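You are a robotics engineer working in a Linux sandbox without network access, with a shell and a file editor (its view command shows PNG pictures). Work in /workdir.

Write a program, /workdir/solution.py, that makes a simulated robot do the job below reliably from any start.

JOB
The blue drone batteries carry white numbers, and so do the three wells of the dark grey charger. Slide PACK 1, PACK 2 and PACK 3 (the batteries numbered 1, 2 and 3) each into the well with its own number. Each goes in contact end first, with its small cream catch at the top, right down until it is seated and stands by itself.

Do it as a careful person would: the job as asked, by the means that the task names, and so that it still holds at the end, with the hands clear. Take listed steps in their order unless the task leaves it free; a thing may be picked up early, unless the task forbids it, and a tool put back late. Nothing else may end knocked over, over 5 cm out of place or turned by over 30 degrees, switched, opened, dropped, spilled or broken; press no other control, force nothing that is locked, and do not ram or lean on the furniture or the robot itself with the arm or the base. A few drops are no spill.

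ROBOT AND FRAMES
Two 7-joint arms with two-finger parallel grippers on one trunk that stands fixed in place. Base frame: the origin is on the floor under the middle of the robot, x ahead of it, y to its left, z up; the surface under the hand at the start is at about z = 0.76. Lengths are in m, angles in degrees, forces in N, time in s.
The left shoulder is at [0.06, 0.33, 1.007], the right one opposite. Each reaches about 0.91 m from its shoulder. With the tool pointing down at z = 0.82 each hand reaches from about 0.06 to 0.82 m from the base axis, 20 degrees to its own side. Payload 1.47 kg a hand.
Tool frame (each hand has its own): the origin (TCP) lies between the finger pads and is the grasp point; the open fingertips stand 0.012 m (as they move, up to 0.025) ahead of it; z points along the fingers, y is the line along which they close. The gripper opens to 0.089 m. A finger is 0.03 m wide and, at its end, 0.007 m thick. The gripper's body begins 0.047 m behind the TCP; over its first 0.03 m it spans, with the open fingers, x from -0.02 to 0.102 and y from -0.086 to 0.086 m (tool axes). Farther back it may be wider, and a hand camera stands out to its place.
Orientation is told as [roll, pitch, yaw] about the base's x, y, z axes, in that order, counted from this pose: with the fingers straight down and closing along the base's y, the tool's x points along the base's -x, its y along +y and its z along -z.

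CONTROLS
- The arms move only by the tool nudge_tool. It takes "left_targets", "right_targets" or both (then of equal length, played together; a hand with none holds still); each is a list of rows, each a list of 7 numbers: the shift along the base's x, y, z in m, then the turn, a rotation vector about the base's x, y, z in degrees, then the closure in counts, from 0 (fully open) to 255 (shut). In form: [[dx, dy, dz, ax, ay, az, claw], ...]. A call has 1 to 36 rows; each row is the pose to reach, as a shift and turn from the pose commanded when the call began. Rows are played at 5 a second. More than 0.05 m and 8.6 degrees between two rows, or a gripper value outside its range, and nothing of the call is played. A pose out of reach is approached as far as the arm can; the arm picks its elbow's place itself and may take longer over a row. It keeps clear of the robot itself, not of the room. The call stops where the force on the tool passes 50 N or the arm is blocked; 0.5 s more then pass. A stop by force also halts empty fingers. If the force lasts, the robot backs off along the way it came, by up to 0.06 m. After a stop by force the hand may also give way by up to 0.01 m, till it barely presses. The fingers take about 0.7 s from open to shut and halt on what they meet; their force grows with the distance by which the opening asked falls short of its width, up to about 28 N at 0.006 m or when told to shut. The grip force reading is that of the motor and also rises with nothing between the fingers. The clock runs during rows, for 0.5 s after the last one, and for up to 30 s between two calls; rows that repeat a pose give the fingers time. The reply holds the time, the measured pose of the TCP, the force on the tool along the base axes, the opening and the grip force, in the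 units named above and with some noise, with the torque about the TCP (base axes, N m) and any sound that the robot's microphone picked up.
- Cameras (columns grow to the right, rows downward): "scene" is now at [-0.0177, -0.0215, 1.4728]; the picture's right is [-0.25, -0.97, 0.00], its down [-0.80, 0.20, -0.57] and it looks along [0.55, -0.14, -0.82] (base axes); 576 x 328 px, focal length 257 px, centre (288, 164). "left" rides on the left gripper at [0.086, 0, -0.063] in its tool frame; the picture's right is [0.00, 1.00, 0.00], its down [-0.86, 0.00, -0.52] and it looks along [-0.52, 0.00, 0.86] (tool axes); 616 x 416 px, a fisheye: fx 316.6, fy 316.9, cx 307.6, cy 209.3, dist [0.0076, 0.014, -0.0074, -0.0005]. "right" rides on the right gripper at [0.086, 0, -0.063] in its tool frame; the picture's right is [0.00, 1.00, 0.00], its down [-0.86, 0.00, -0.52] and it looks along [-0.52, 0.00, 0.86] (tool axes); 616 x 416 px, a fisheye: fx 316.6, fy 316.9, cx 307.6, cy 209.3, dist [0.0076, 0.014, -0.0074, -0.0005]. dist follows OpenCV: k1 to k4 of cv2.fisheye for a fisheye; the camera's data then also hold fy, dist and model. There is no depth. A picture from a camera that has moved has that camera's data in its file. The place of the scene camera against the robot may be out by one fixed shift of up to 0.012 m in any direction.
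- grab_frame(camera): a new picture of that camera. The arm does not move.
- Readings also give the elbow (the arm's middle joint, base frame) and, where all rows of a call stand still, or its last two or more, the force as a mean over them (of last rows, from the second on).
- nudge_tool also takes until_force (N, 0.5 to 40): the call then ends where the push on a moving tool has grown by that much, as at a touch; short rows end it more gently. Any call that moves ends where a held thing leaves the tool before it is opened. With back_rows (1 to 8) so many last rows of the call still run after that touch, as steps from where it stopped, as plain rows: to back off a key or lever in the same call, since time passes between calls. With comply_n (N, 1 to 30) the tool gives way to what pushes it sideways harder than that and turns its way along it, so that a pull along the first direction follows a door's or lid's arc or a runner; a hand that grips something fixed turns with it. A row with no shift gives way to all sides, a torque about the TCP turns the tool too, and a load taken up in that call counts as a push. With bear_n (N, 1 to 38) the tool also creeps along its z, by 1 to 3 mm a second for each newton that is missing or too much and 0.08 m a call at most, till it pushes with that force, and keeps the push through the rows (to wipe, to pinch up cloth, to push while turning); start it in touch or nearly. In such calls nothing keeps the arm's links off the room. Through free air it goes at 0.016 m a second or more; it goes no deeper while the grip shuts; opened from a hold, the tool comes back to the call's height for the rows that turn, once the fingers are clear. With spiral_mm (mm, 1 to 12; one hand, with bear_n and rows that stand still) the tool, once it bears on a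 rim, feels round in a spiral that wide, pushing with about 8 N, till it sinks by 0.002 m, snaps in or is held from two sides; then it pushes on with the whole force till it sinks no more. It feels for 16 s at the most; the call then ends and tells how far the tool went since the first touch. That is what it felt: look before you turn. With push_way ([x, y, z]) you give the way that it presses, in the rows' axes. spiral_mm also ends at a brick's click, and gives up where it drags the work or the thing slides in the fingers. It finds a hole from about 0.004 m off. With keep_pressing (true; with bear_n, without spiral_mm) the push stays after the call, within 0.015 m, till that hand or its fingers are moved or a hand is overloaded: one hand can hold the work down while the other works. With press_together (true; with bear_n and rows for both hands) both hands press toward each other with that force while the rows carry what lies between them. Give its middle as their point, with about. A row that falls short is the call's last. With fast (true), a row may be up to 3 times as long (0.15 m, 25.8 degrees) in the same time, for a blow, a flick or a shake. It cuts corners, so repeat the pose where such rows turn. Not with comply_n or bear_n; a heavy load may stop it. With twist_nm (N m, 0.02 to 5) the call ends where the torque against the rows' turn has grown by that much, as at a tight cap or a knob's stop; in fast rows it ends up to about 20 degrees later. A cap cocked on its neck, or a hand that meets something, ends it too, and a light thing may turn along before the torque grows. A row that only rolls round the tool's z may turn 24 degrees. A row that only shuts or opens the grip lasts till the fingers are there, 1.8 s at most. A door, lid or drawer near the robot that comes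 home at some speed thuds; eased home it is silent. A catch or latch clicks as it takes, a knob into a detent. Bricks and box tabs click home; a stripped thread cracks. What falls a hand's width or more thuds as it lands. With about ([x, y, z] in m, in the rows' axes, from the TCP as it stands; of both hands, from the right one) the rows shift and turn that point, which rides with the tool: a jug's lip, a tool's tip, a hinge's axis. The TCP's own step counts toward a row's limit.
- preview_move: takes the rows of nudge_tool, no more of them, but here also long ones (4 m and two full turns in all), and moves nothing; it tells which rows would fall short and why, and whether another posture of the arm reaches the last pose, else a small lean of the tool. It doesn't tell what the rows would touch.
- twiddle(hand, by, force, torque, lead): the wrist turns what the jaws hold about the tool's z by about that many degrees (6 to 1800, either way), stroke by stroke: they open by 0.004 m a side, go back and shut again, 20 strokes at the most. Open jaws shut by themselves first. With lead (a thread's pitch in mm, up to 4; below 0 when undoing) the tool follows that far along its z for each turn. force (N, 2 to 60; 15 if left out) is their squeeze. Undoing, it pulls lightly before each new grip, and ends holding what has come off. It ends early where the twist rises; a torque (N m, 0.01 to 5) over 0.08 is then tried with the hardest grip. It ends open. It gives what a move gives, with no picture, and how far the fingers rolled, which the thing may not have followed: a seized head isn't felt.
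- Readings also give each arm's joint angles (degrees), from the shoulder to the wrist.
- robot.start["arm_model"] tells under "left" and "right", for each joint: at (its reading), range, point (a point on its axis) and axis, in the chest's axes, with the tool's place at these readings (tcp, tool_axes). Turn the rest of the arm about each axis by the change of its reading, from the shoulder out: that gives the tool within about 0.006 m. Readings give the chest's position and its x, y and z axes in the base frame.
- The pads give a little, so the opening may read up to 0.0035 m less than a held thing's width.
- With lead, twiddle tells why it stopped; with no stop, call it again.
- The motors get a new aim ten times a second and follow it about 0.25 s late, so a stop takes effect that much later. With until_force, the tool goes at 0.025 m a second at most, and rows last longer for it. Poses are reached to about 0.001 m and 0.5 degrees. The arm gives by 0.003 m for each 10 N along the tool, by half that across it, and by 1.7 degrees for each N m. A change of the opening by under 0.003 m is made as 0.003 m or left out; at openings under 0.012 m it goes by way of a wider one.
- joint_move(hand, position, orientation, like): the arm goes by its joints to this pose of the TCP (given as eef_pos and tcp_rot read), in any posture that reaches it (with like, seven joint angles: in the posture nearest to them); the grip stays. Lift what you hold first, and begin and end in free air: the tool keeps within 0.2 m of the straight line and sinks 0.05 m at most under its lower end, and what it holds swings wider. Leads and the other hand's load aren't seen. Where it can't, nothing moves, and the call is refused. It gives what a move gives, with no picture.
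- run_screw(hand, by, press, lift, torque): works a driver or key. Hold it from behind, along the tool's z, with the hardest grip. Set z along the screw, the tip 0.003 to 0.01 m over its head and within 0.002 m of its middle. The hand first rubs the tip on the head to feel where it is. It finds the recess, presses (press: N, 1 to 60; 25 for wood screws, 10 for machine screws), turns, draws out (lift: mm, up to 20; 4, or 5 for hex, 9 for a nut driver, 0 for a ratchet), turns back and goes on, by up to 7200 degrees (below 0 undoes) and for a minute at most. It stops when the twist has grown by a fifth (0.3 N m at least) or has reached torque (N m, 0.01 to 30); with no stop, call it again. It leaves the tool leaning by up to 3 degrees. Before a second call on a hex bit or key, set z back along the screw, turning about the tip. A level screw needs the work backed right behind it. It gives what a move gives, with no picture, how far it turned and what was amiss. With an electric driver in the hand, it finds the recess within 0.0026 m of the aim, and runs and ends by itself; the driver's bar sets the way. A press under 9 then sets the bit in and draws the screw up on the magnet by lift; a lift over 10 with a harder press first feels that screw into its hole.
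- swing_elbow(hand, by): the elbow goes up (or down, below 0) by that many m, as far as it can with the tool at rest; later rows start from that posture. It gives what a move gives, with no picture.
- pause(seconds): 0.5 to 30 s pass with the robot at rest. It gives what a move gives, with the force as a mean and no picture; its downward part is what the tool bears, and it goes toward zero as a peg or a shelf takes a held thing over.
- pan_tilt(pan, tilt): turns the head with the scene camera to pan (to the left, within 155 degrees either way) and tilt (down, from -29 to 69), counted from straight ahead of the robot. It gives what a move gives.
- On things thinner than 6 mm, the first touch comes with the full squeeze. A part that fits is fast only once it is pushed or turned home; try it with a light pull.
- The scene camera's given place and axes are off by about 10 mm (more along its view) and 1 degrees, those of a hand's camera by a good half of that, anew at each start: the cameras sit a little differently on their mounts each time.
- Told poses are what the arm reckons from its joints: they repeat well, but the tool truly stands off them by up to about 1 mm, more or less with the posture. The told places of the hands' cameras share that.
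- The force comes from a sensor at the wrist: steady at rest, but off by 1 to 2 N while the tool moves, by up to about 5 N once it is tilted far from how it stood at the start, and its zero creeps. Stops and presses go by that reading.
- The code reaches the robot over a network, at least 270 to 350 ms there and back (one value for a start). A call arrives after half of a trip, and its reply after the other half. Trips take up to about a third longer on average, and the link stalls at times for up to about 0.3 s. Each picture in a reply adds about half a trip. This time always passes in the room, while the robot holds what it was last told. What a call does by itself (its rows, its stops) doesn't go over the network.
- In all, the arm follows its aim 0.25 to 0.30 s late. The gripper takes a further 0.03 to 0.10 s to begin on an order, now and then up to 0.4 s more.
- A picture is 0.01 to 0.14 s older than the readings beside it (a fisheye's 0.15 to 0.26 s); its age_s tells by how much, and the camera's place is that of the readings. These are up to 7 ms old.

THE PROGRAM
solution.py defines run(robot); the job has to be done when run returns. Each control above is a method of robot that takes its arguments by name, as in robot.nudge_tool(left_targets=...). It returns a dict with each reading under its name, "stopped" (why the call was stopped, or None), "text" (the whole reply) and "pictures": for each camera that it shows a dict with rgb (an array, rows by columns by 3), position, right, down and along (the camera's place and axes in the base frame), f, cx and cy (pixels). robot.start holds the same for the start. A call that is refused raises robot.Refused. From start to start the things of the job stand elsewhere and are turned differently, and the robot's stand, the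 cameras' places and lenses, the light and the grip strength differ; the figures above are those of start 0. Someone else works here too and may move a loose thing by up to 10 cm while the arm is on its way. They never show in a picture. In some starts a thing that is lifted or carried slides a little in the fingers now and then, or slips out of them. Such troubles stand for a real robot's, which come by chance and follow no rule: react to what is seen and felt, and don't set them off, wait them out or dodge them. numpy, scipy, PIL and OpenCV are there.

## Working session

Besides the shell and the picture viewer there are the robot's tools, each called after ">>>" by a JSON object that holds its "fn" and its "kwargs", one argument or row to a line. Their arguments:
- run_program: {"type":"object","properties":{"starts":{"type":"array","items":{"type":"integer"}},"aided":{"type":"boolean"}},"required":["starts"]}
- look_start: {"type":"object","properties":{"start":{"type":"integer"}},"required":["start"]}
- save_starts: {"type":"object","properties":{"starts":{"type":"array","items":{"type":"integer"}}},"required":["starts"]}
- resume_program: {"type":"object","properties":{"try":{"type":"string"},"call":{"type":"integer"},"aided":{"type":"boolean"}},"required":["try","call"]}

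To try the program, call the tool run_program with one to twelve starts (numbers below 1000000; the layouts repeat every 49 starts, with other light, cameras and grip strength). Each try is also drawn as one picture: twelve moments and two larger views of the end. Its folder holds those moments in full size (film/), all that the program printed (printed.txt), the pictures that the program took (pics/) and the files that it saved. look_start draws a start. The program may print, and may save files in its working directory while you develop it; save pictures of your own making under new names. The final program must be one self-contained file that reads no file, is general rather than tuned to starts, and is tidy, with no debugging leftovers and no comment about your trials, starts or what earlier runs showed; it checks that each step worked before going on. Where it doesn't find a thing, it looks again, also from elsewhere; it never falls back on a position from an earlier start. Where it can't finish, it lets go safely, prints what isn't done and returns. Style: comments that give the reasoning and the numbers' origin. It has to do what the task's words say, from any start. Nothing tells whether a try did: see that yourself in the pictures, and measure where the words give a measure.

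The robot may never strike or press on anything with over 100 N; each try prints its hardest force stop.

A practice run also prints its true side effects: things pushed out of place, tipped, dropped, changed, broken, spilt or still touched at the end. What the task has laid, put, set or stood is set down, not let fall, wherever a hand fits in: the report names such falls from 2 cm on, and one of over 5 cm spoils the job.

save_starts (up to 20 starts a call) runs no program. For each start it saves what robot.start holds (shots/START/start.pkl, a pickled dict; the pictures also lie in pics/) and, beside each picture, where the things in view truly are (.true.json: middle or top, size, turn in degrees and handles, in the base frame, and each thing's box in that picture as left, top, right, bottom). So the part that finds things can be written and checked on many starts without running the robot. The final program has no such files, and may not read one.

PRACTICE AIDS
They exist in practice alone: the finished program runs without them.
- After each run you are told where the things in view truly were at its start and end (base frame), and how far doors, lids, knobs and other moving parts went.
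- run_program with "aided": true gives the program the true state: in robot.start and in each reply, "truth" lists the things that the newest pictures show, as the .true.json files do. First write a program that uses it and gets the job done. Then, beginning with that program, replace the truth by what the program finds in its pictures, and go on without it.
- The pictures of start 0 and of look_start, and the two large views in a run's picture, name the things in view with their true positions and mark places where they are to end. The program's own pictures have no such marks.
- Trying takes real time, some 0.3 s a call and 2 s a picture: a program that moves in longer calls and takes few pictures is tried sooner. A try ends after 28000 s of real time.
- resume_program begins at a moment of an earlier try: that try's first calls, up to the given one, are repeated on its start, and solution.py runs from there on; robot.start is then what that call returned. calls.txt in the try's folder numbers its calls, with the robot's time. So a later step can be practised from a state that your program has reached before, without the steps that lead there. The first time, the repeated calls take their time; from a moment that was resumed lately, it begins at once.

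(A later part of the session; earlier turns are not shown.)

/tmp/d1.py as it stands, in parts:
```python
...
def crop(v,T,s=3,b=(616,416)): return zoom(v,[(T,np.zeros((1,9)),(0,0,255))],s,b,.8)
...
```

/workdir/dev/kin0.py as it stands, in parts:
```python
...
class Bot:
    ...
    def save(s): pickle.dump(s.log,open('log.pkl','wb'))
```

```bash
cd /workdir; mkdir -p /tmp/endviews; python - <<'E'
import glob, os
from PIL import Image, ImageDraw
S=[1000,1004,1008,1012,1016,1020,1024,1028,1032,1036,1040,1044]
for k in range(3):
    sheet=Image.new('RGB',(1232,832))
    for i,s in enumerate(S[4*k:4*k+4]):
        f=sorted(glob.glob(f'runs/020_start{s}/pics/*.png'))[-1]
        im=Image.open(f).convert('RGB').resize((616,416))
        ImageDraw.Draw(im).text((30,5),f'{s} {os.path.basename(f)}',fill=(255,255,0))
        sheet.paste(im,((i%2)*616,(i//2)*416))
    sheet.save(f'/tmp/endviews/end{k}.png')
E
```

```text
(no output)
```

View /tmp/endviews/end0.png

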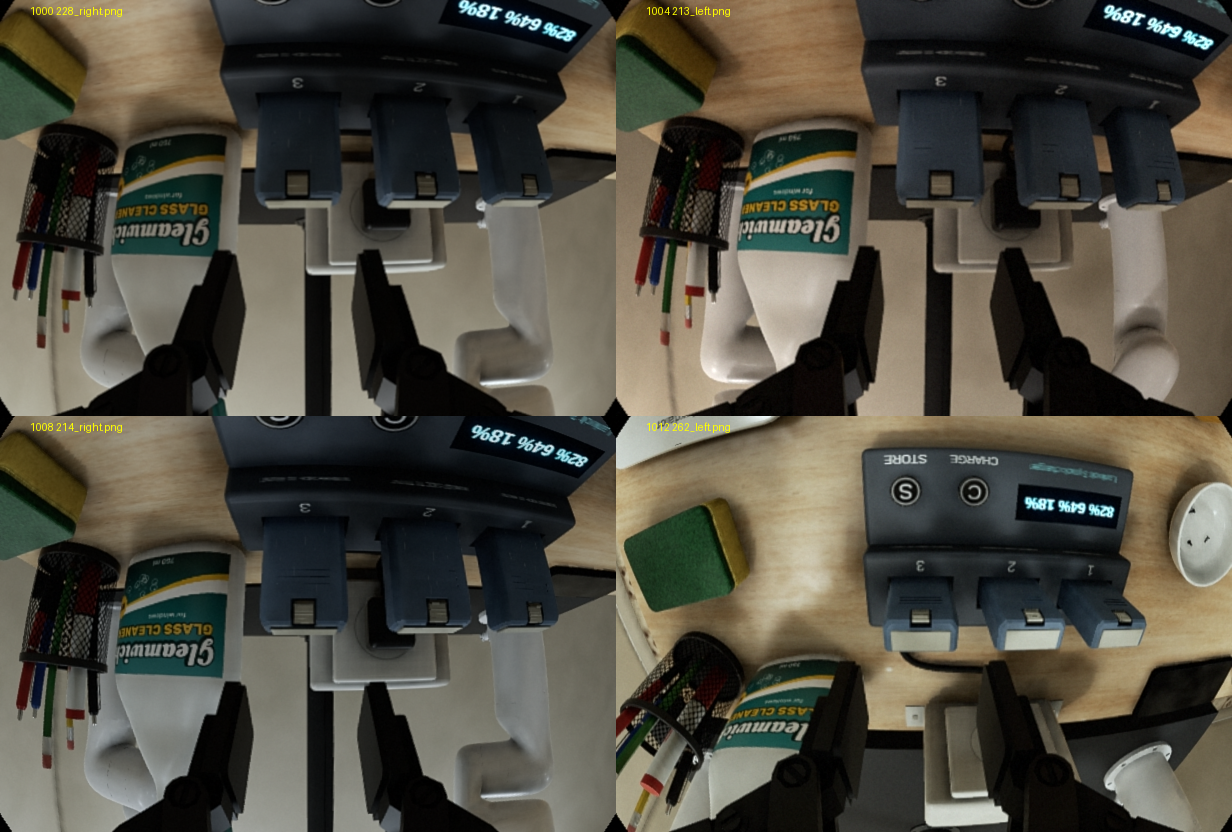

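View /tmp/endviews/end1.png

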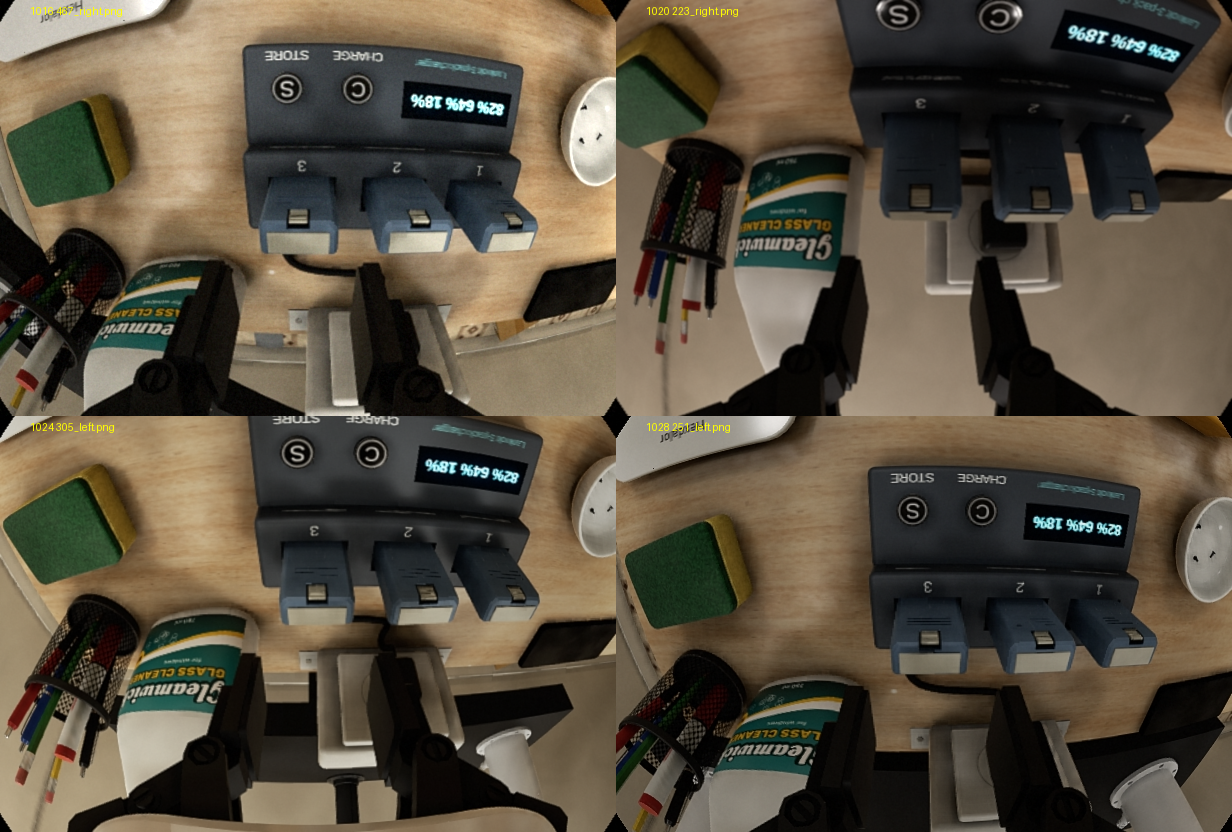

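View /tmp/endviews/end2.png

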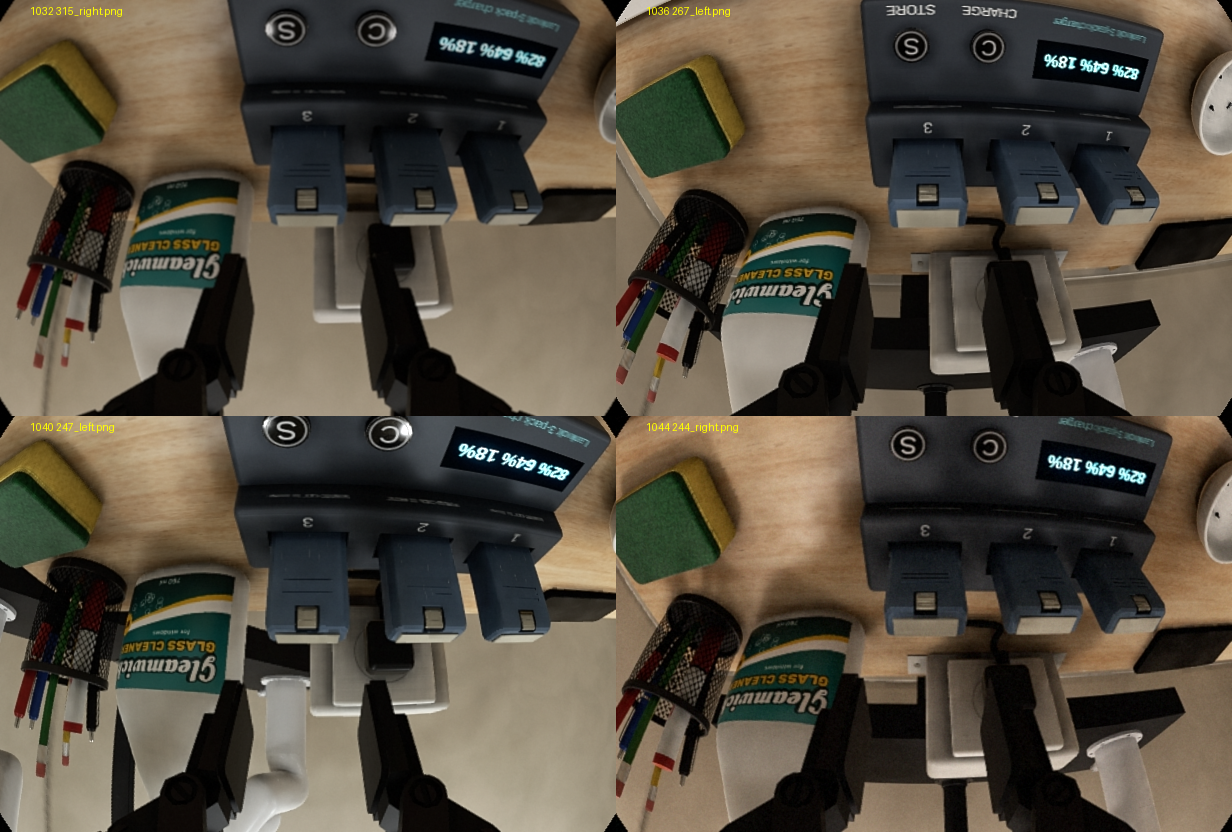

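```bash
cd /workdir; ls runs/020_start1016/film; ls runs/020_start1016/pics | head -8; ls shots | wc -l; ls shots/20 shots/20/pics 2>/dev/null; python - <<'E'
import json,glob
f=sorted(glob.glob('/workdir/shots/20/pics/*.true.json'))
print(f)
if f:
    d=json.load(open(f[-1]))
    t=d if isinstance(d,list) else d.get('things',d)
    for x in t:
        if 'batter' in json.dumps(x): print(x)
E
cat runs/020_start1016/printed.txt; cat runs/020_start1032/printed.txt
```

```text
00_0s.png
01_24s.png
02_63s.png
03_96s.png
04_126s.png
05_166s.png
06_244s.png
07_306s.png
08_385s.png
09_475s.png
10_651s.png
11_733s.png
000_left.json
000_left.png
000_right.json
000_right.png
000_scene.json
000_scene.png
010_left.json
010_left.png
49
shots/20:
pics
start.pkl

shots/20/pics:
000_left.json
000_left.png
000_left.true.json
000_right.json
000_right.png
000_right.true.json
000_scene.json
000_scene.png
000_scene.true.json
['/workdir/shots/20/pics/000_left.true.json', '/workdir/shots/20/pics/000_right.true.json', '/workdir/shots/20/pics/000_scene.true.json']
{'name': 'drone battery', 'centre': [0.785, -0.154, 0.769], 'size': [0.074, 0.035, 0.019], 'yaw': -139.0, 'tilt': 0, 'foot_top_z': [0.76, 0.779], 'box': [221, 91, 242, 104]}
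{'name': 'drone battery', 'centre': [0.274, -0.556, 0.769], 'size': [0.074, 0.035, 0.019], 'yaw': 178.0, 'tilt': 0, 'foot_top_z': [0.76, 0.779]}
{'name': 'drone battery', 'centre': [0.352, -0.558, 0.769], 'size': [0.074, 0.035, 0.019], 'yaw': 174.0, 'tilt': 0, 'foot_top_z': [0.76, 0.779], 'box': [367, 136, 380, 143]}
battery 1: no hand can get at battery 1
battery 1: no hand can get at battery 1
battery 1: the battery left the right hand
battery 1: battery 1 is not where it was looked for
battery 3: the battery left the left hand
battery 3: the battery left the left hand
all three batteries are seated
battery 1: the battery left the left hand
battery 2: battery 2 no longer lies as it did
battery 2: the battery left the right hand
battery 3: the battery left the right hand
all three batteries are seated
```

```bash
cd /workdir; python - <<'E'
import glob, os
from PIL import Image, ImageDraw
fs=[f for f in sorted(glob.glob('runs/020_start1020/pics/*.png')) if 'scene' not in f]
print(len(fs))
fs=fs[-36:]
sheet=Image.new('RGB',(6*308,6*208))
for i,f in enumerate(fs):
    im=Image.open(f).convert('RGB').resize((308,208))
    ImageDraw.Draw(im).text((20,3),os.path.basename(f),fill=(255,255,0))
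    sheet.paste(im,((i%6)*308,(i//6)*208))
sheet.save('/tmp/endviews/seq1020.png')
E
grep -n "^def \|^class \|    def " solution.py | sed -n 1,200p
```

```text
51
32:class Setback(Exception):
36:class Blocked(Setback):
40:class Dropped(Setback):
41:    def __init__(self, arm):
52:def unit(v):
56:def turn(axis, angle):
67:def pose(p=(0, 0, 0), R=np.eye(3)):
73:def step(d):
79:def axes(z, x):
85:def place(T, points):
90:def offset(A, B):
95:def distance(A, B):
99:def angle_between(A, B):
103:def raised(T, by):
107:def backed(T, by):
112:def short(value, wanted):
117:def beyond(value, limit):
121:def grid(*values):
131:def fingertip(opening):
137:class View:
140:    def __init__(self, picture, hand, opening, error):
152:    def correct(self, error):
156:    def mask_fingers(self, mount):
169:    def mask(self, corners):
172:    def without(self, bodies):
180:    def bend(self, angle):
183:    def pixels(self, C):
189:    def project(self, points):
192:    def bearing(self, points):
195:    def sample(self, image, points):
201:def read(image, uv, interpolation=cv2.INTER_LINEAR):
205:def plane(T, xs, ys):
210:def edge_points(a, b, normal, count=12):
215:def rectangle(x0, x1, y0, y1, z, sign):
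222:def project_edges(view, T, edges):
230:def edge_contrast(view, drawings, poses, width):
244:def fit_edges(sights, start, spread, reach):
285:def track(views, pairs):
294:        def flattened(view):
302:        def note(k, at, good):
325:def adjust(views, tracks, shared):
336:    def total(index, count, terms):
373:def finger_edges(opening):
384:def find_mount(views):
403:def calibrate(views):
428:class Depth:
433:    def __init__(self, a, b, nearest):
465:    def behind(self, image, points):
474:    def sees_past(self, points, by):
481:    def confirms(self, points):
486:def roughness(view):
492:def bare_wood(view, on_table):
502:def close_depths(views, space):
519:def shows_wood(views, points):
528:class Space:
532:    def __init__(self):
540:    def cells(self, points):
545:    def add(self, depth, robot, trust):
561:    def stamp(self, T, half, filled):
567:    def update(self):
583:    def measure(self, solid):
590:    def gap(self, spheres):
594:    def bare(self, points):
599:def look_up(field, index, cell):
606:class Relief:
611:    def __init__(self, space, views, depths, ground, half):
641:    def find_way_out(self, half, beside):
655:    def gap(self, spheres):
674:def paint(half, cell, ground, boxes):
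683:def digit_drawing(number, height):
690:def digit_edges(number, T, height):
701:def likeness(views, T, drawing):
718:def read_digit(views, T, height):
723:def mosaic(views, shade, height, cell):
737:def best_places(image, origin, cell, drawing, headings, method, count):
769:def corners(T):
773:def pack_marks(T, view, number):
789:def pack_outline(T, view):
801:def pack_sights(T, view, number):
805:def pack_contrast(view, poses, number, width=1.5, every=1):
811:def fit_lying(views, T, reach):
818:def blueness(view):
826:def nearest_views(views, T, count):
832:class Pack:
835:    def __init__(self, T, views=(), number=None):
844:    def lead(self, number):
849:def find_packs(views, rolls=(0,)):
871:def fit_held(view, expected, grip, number, sideways=(0,)):
880:    def refine(T, shift, swing):
917:def seat(x):
923:def fit_charger(views, T, filled, doubt, wells=None):
933:def level(T):
937:def stands_in(views, T, number):
947:def find_charger(views, filled, earlier):
964:def read_wells(views, T):
1003:def hand_spheres(opening, fine=False):
1018:def carry(T, spheres):
1023:def apart(a, b):
1030:def loaded_hand(grip):
1035:def closing_axis(grip):
1039:def span(grip):
1044:def strain(q):
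1051:def travel(a, b):
1055:class Arm:
1056:    def __init__(self, hand):
1063:    def take_readings(self, reply):
1068:    def frames(self, q):
1076:    def tool(self, q):
1079:    def shape(self):
1082:    def spheres(self, q, hand):
1089:    def stretch(self, T):
1093:    def postures(self, T):
1114:    def follow(self, q, T):
1129:    def own_gap(self, spheres):
1144:def camera_pose(eye, heading, tilt):
1149:def joint_line(a, b):
1154:class Router:
1157:    def __init__(self, rig, arm, goal):
1166:    def free(self, q):
1174:    def cost(self, a, b):
1185:    def scatter(self, wildness):
1198:    def grow(self):
1201:        def extend(tree, target, longest):
1218:    def search(self, checks):
1236:    def near_route(self):
1243:    def any_route(self):
1248:class Rig:
1251:    def __init__(self, robot):
1257:    def other(self, arm):
1260:    def holder(self):
1263:    def note(self, reply):
1267:    def call(self, control, **arguments):
1279:    def slide(self, arm, T, stride=0.02, **options):
1287:    def set_opening(self, arm, opening):
1292:    def grasp(self, arm, grip):
1299:    def release(self, arm, play=0.0035):
1303:    def look(self, arm):
1310:    def room(self, arm, q, shape, others):
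1319:    def reach(self, arm, poses, shape=BODY, near=None, squeeze=0.0):
1343:    def swing(self, arm, q, halvings=4):
1363:    def route(self, arm, options):
1372:    def go(self, arm, options):
1383:    def park(self, arm):
1387:    def work_at(self, arm, options):
1392:    def survey(self, shift):
1410:    def chart(self, views):
1420:    def inspect(self, T, heights, arms, eyes=()):
1464:def ground_under(T):
1470:def contact(grips, closing):
1479:def clasp(grips):
1488:def askew(grip):
1493:def from_above(T, lengthwise, skew, lean, pitch, flip, along, floor):
1505:def open_grips(T):
1512:def table_grips(T, relief):
1545:def fit_to_insert(grip, slack=0.0):
1557:def awkwardness(grip):
1563:def side_grip(x, pitch, flip):
1576:def fit_to_pass(given, taken):
1588:def resting(grip):
1611:class Job(Rig):
1612:    def __init__(self, robot):
1621:    def filled(self):
1624:    def rolls(self):
1627:    def take_stock(self):
1644:    def check_charger(self, arms):
1657:    def find(self, number):
1681:    def enter(self, pack):
1696:    def deduce(self, number):
1702:    def find_dropped(self, number):
1713:    def insertions(self, arm, grip, number):
1719:    def takings(self, arm, number):
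1725:    def approaches(self, arm, tool):
1730:    def plan_pick(self, T, grips, number, takings):
1752:    def plan_stop(self, arm, number, for_good):
1784:    def plan_meeting(self, giver, taken, onward):
1818:    def pick(self, number):
1856:    def measure_grip(self, arm, number):
1866:    def hand_over(self, giver, number, takings):
1899:    def lay_down(self, arm, number, for_good=False):
1921:    def line_up(self, arm, number):
1953:    def withdraw(self, arm):
1957:    def lower(self, arm, home):
1976:    def insert(self, arm, number, options):
1989:    def note_seated(self, number):
1996:    def advance(self, number):
2015:    def attempt(self, number, action):
2028:    def let_go(self, number):
2039:    def deliver(self, number):
2048:    def work(self):
2057:def run(robot):
```

View /tmp/endviews/seq1020.png

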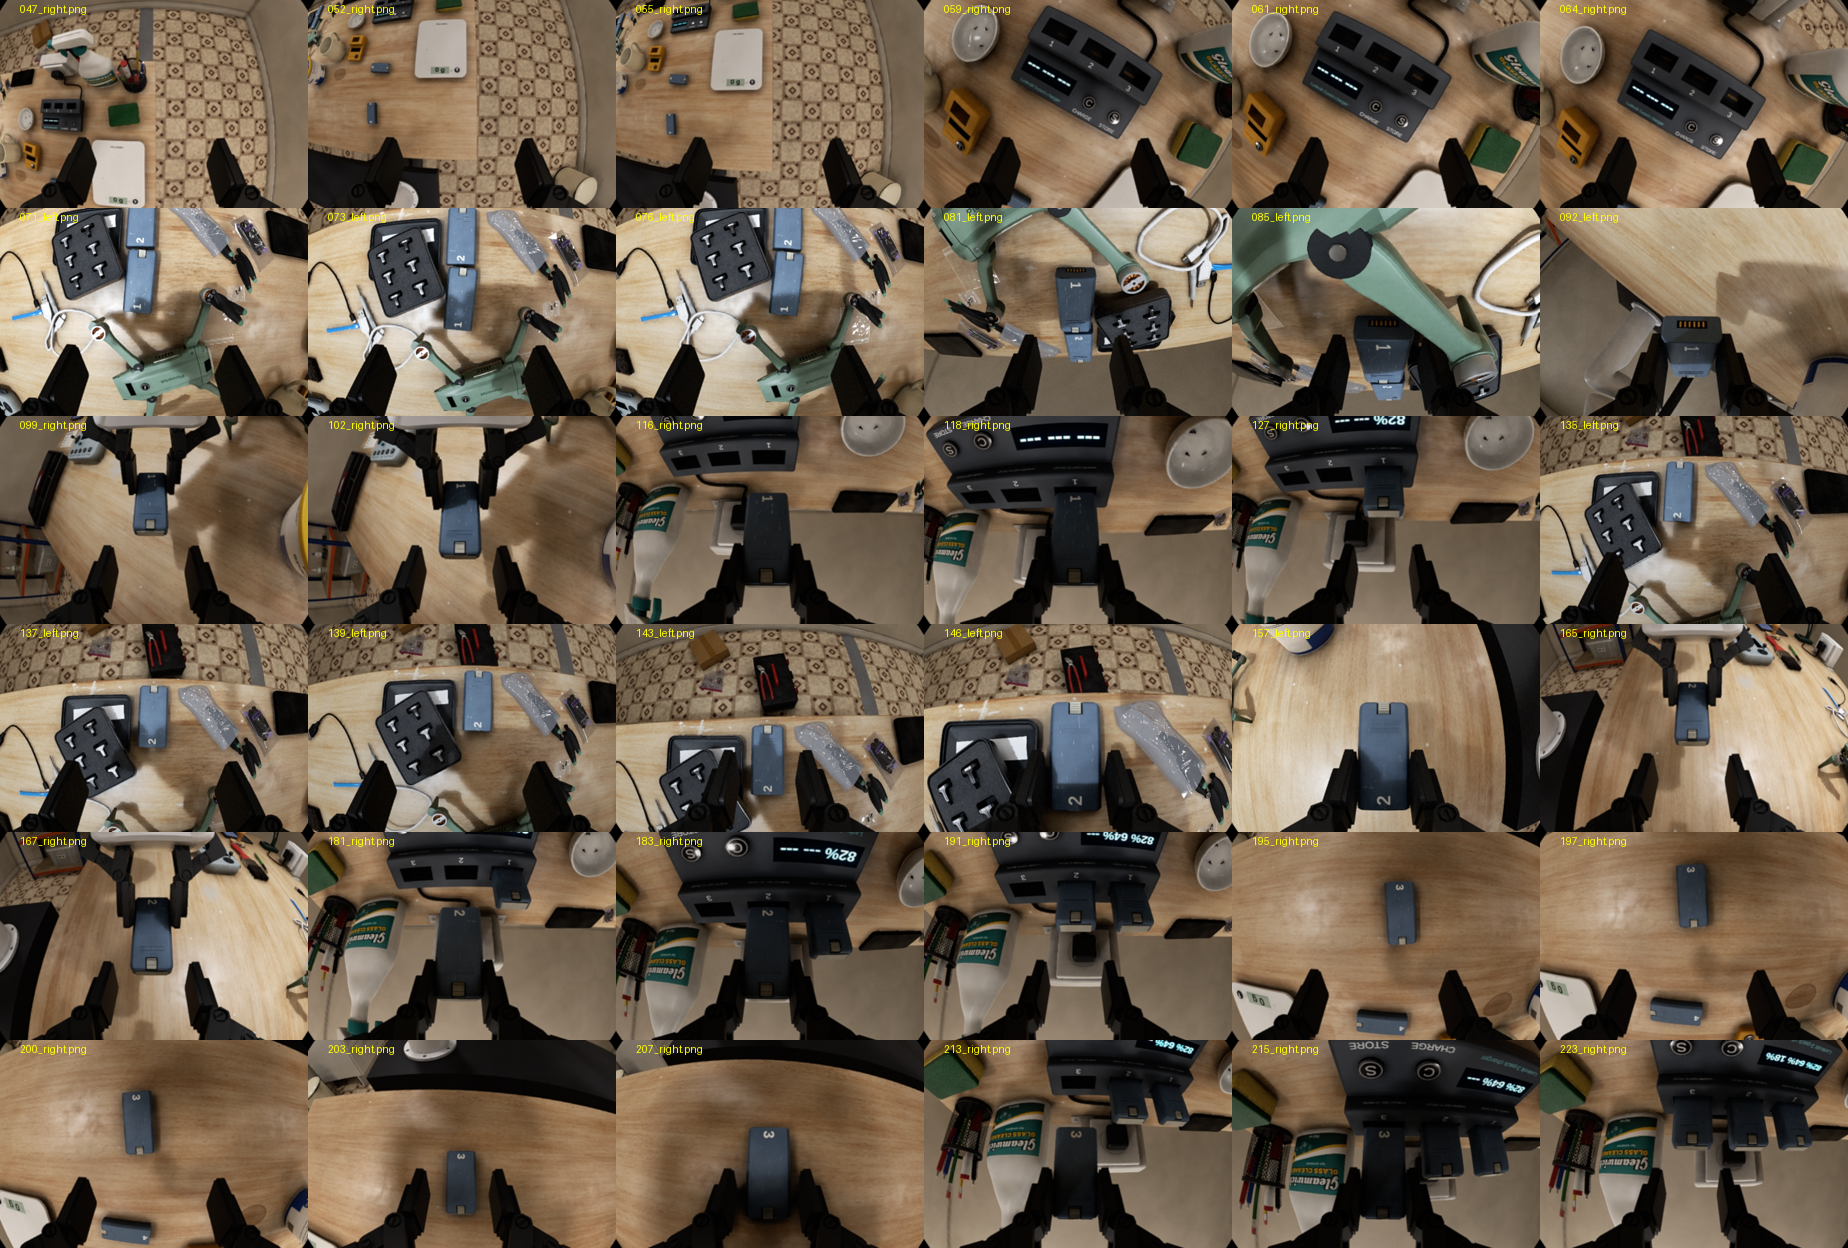

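```bash
cd /workdir; sed -n '110,130p' runs/020_start1020/calls.txt | cut -c1-220; sed -n 1921,1995p solution.py
```

```text
110 196.8 s nudge_tool
111 197.1 s grab_frame
112 202.2 s joint_move
113 203.8 s nudge_tool
114 204.2 s grab_frame
115 207.0 s nudge_tool
116 211.2 s nudge_tool
117 211.5 s grab_frame
118 213.2 s nudge_tool
119 215.6 s nudge_tool
120 219.4 s joint_move
121 221.2 s joint_move
122 222.7 s joint_move
123 224.6 s joint_move
124 224.8 s grab_frame
125 226.3 s nudge_tool
126 227.7 s nudge_tool
127 230.9 s joint_move
128 232.6 s joint_move
129 235.0 s joint_move
130 237.5 s joint_move
    def line_up(self, arm, number):
        """Bring the battery's lower end just over its well. Returns the tool's pose for the
        seated battery, or None if the battery has slid so far that the arm must come anew.
        One picture shows both battery and charger, so the camera's and the arm's errors drop out."""
        charger = self.charger
        for doubt in (0.006, 0.0015, 0.0015, 0.0015, 0.0015):  # from low down few edges show, and a wide search strays
            view, grip = self.measure_grip(arm, number)
            clear = view.without([corners(view.tool @ inv(grip))])
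            found, share = fit_charger([clear], self.charger, self.filled(), doubt, self.wells)
            if share > 0.5:
                charger, self.charger = found, level(found)
            # Seated batteries may hide the wells; then they show that the charger has stayed.
            elif not any(stands_in([clear], charger @ seat(self.wells[n]), n) for n in self.seated):
                self.withdraw(arm)
                self.check_charger([arm])
                raise Setback("the charger no longer stands as it did")
            home = arm.T @ inv(view.tool) @ charger @ seat(self.wells[number]) @ grip
            if not fit_to_insert(grip, 0.002) or angle_between(arm.T, home) > rad(10):
                break
            end = inv(grip) @ pose(-PACK * X)
            miss = norm((home @ end - arm.T @ end)[:2, 3])
            height = (arm.T @ end - home @ end)[2, 3] - WELL_DEPTH
            if miss < 0.001 and height < LOW_HOVER + 0.002:
                return home
            hover = max(height, LOW_HOVER) if miss > 0.006 else LOW_HOVER
            if not self.slide(arm, raised(home, WELL_DEPTH + hover), 0.005, until_force=6):
                break
        else:
            return home  # the last millimetre can be felt for
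        arm.grip = grip
        return None

    def withdraw(self, arm):
        lowest = corners(arm.T @ inv(arm.grip))[:, 2].min()
        self.slide(arm, raised(arm.T, max(0, RIM + HOVER - lowest)), 0.01)

    def lower(self, arm, home):
        """Feel for the well's mouth, then slide the battery down until the floor stops it.
        Returns whether it got there. Slow rows keep the force low, as a stop comes 0.3 s late."""
        for shift in PROBES:
            T = pose(self.charger[:3, :2] @ shift) @ home
            if not self.slide(arm, raised(T, WELL_DEPTH + 0.003)):
                return False
            self.slide(arm, raised(T, WELL_DEPTH - 0.007), 0.0012, until_force=4)
            if arm.T[2, 3] - home[2, 3] < WELL_DEPTH - 0.0045:
                break
            self.slide(arm, raised(T, WELL_DEPTH + 0.003))
        else:
            return False
        for force in (5, 12):  # harder only if it rubs on the way
            self.slide(arm, raised(T, -0.005), 0.002, until_force=force)
            if arm.T[2, 3] - home[2, 3] < 0.003:
                return True
        return False

    def insert(self, arm, number, options):
        self.work_at(arm, options)
        home = self.line_up(arm, number)
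        if home is None or not self.lower(arm, home):
            self.withdraw(arm)
            raise Setback(f"battery {number} has swung in the fingers, or does not go into its well")
        self.release(arm)
        self.slide(arm, raised(arm.T, APPROACH), 0.01)
        if not stands_in([self.look(arm)], self.charger @ seat(self.wells[number]), number):
            self.slide(arm, raised(arm.T, WELL_DEPTH))
            raise Dropped(arm)
        self.note_seated(number)

    def note_seated(self, number):
        self.seated.add(number)
        self.fallen.pop(number, None)
        self.space.stamp(self.charger @ seat(self.wells[number]), PACK, True)

    # ------------------------------------------------------------ the course of the job
```

```bash
cd /workdir; python - <<'E'
import glob, os, json, numpy as np
from PIL import Image, ImageDraw
S=[1000,1004,1008,1012,1016,1020,1024,1028,1032,1036,1040,1044]
rows=[]
for s in S:
    fs=[f for f in sorted(glob.glob(f'runs/020_start{s}/pics/*.png')) if 'scene' not in f]
    J=[json.load(open(f[:-4]+'.json')) for f in fs]
    P=np.array([j['position'] for j in J]); A=np.array([j['along'] for j in J])
    # the check picture after each insertion: directly preceded by one from nearly the same place and direction, 6..20 calls earlier
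    N=[int(os.path.basename(f)[:3]) for f in fs]
    pick=[i-1 for i in range(1,len(fs)) if N[i]-N[i-1]>=6 and np.linalg.norm(P[i]-P[i-1])<0.045 and A[i]@A[i-1]>0.995 and np.linalg.norm((P[i]-P[-1])[:2])<0.25 and fs[i][-8:]==fs[i-1][-8:]]
    print(s,[os.path.basename(fs[i]) for i in pick])
    rows.append([fs[i] for i in pick][-3:])
for k in range(2):
    sheet=Image.new('RGB',(6*260,3*300))
    for r,(s,row) in enumerate(list(zip(S,rows))[6*k:6*k+6]):
        for c,f in enumerate(row):
            im=Image.open(f).convert('RGB').crop((178,60,438,360))
            im=Image.fromarray((255*(np.asarray(im)/255.)**0.65).astype('uint8'))
            ImageDraw.Draw(im).text((3,285),f'{s} {os.path.basename(f)}',fill=(255,255,0))
            sheet.paste(im,(r*260,c*300))
    sheet.save(f'/tmp/endviews/match{k}.png')
E
```

```text
1000 ['135_left.png', '181_right.png', '212_right.png']
1004 ['113_left.png', '172_left.png', '205_left.png']
1008 ['114_left.png', '169_left.png', '206_right.png']
1012 ['131_left.png', '199_left.png', '254_left.png']
1016 ['320_left.png', '373_left.png', '460_right.png']
1020 ['118_right.png', '183_right.png', '215_right.png']
1024 ['151_left.png', '201_left.png', '297_left.png']
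1028 ['113_left.png', '194_left.png', '243_left.png']
1032 ['142_right.png', '249_right.png', '307_right.png']
1036 ['122_left.png', '176_left.png', '259_left.png']
1040 ['134_left.png', '210_left.png', '240_left.png']
1044 ['133_left.png', '186_left.png', '237_right.png']
```

View /tmp/endviews/match0.png

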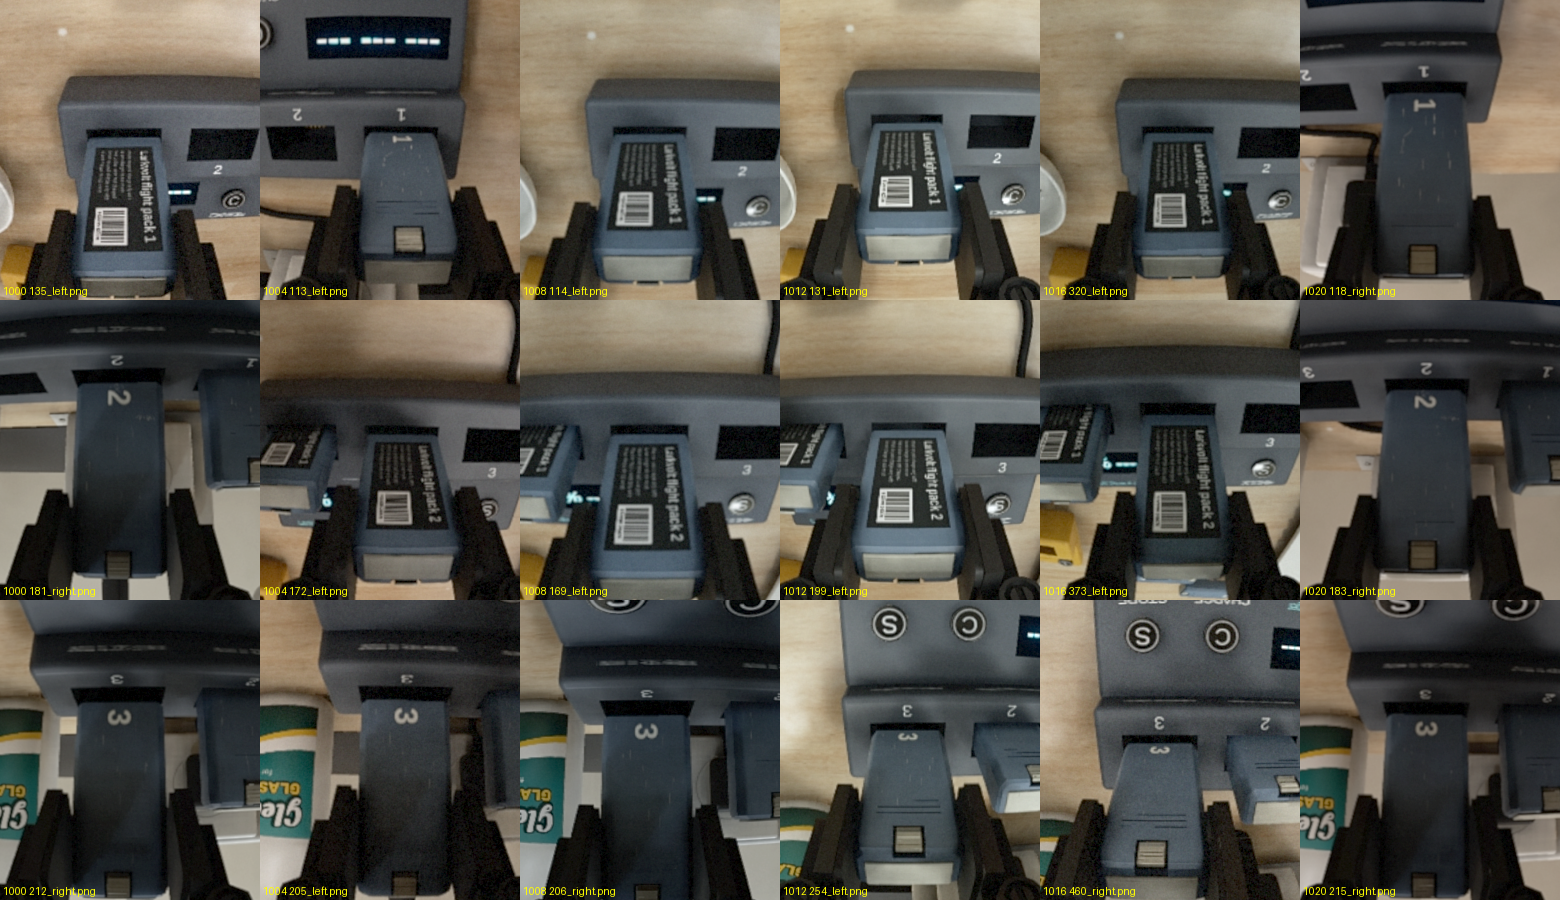

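View /tmp/endviews/match1.png

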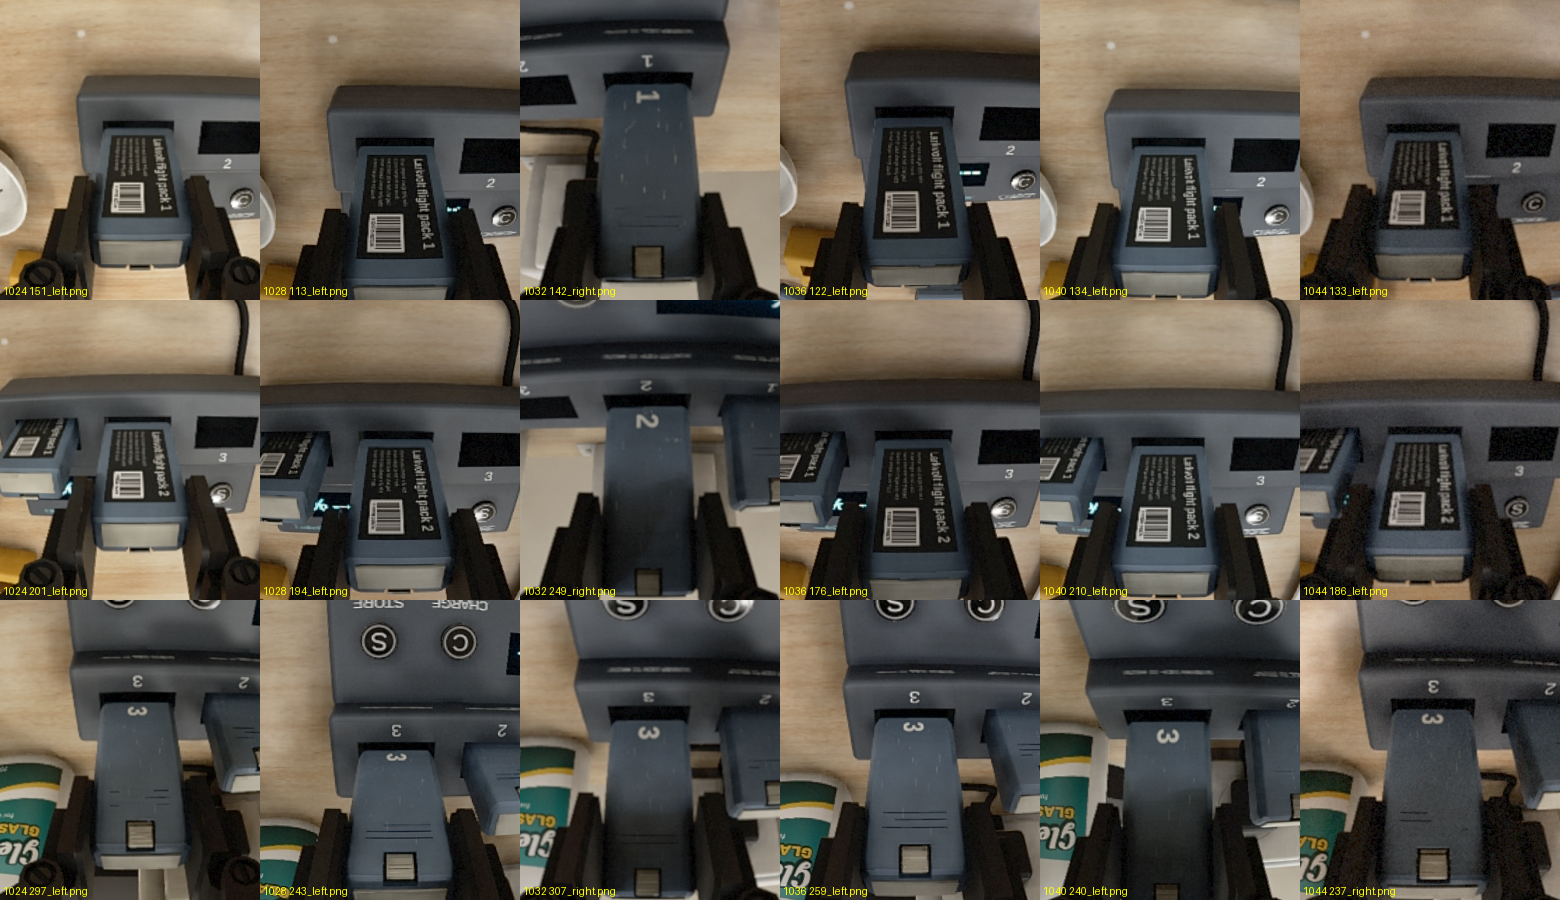

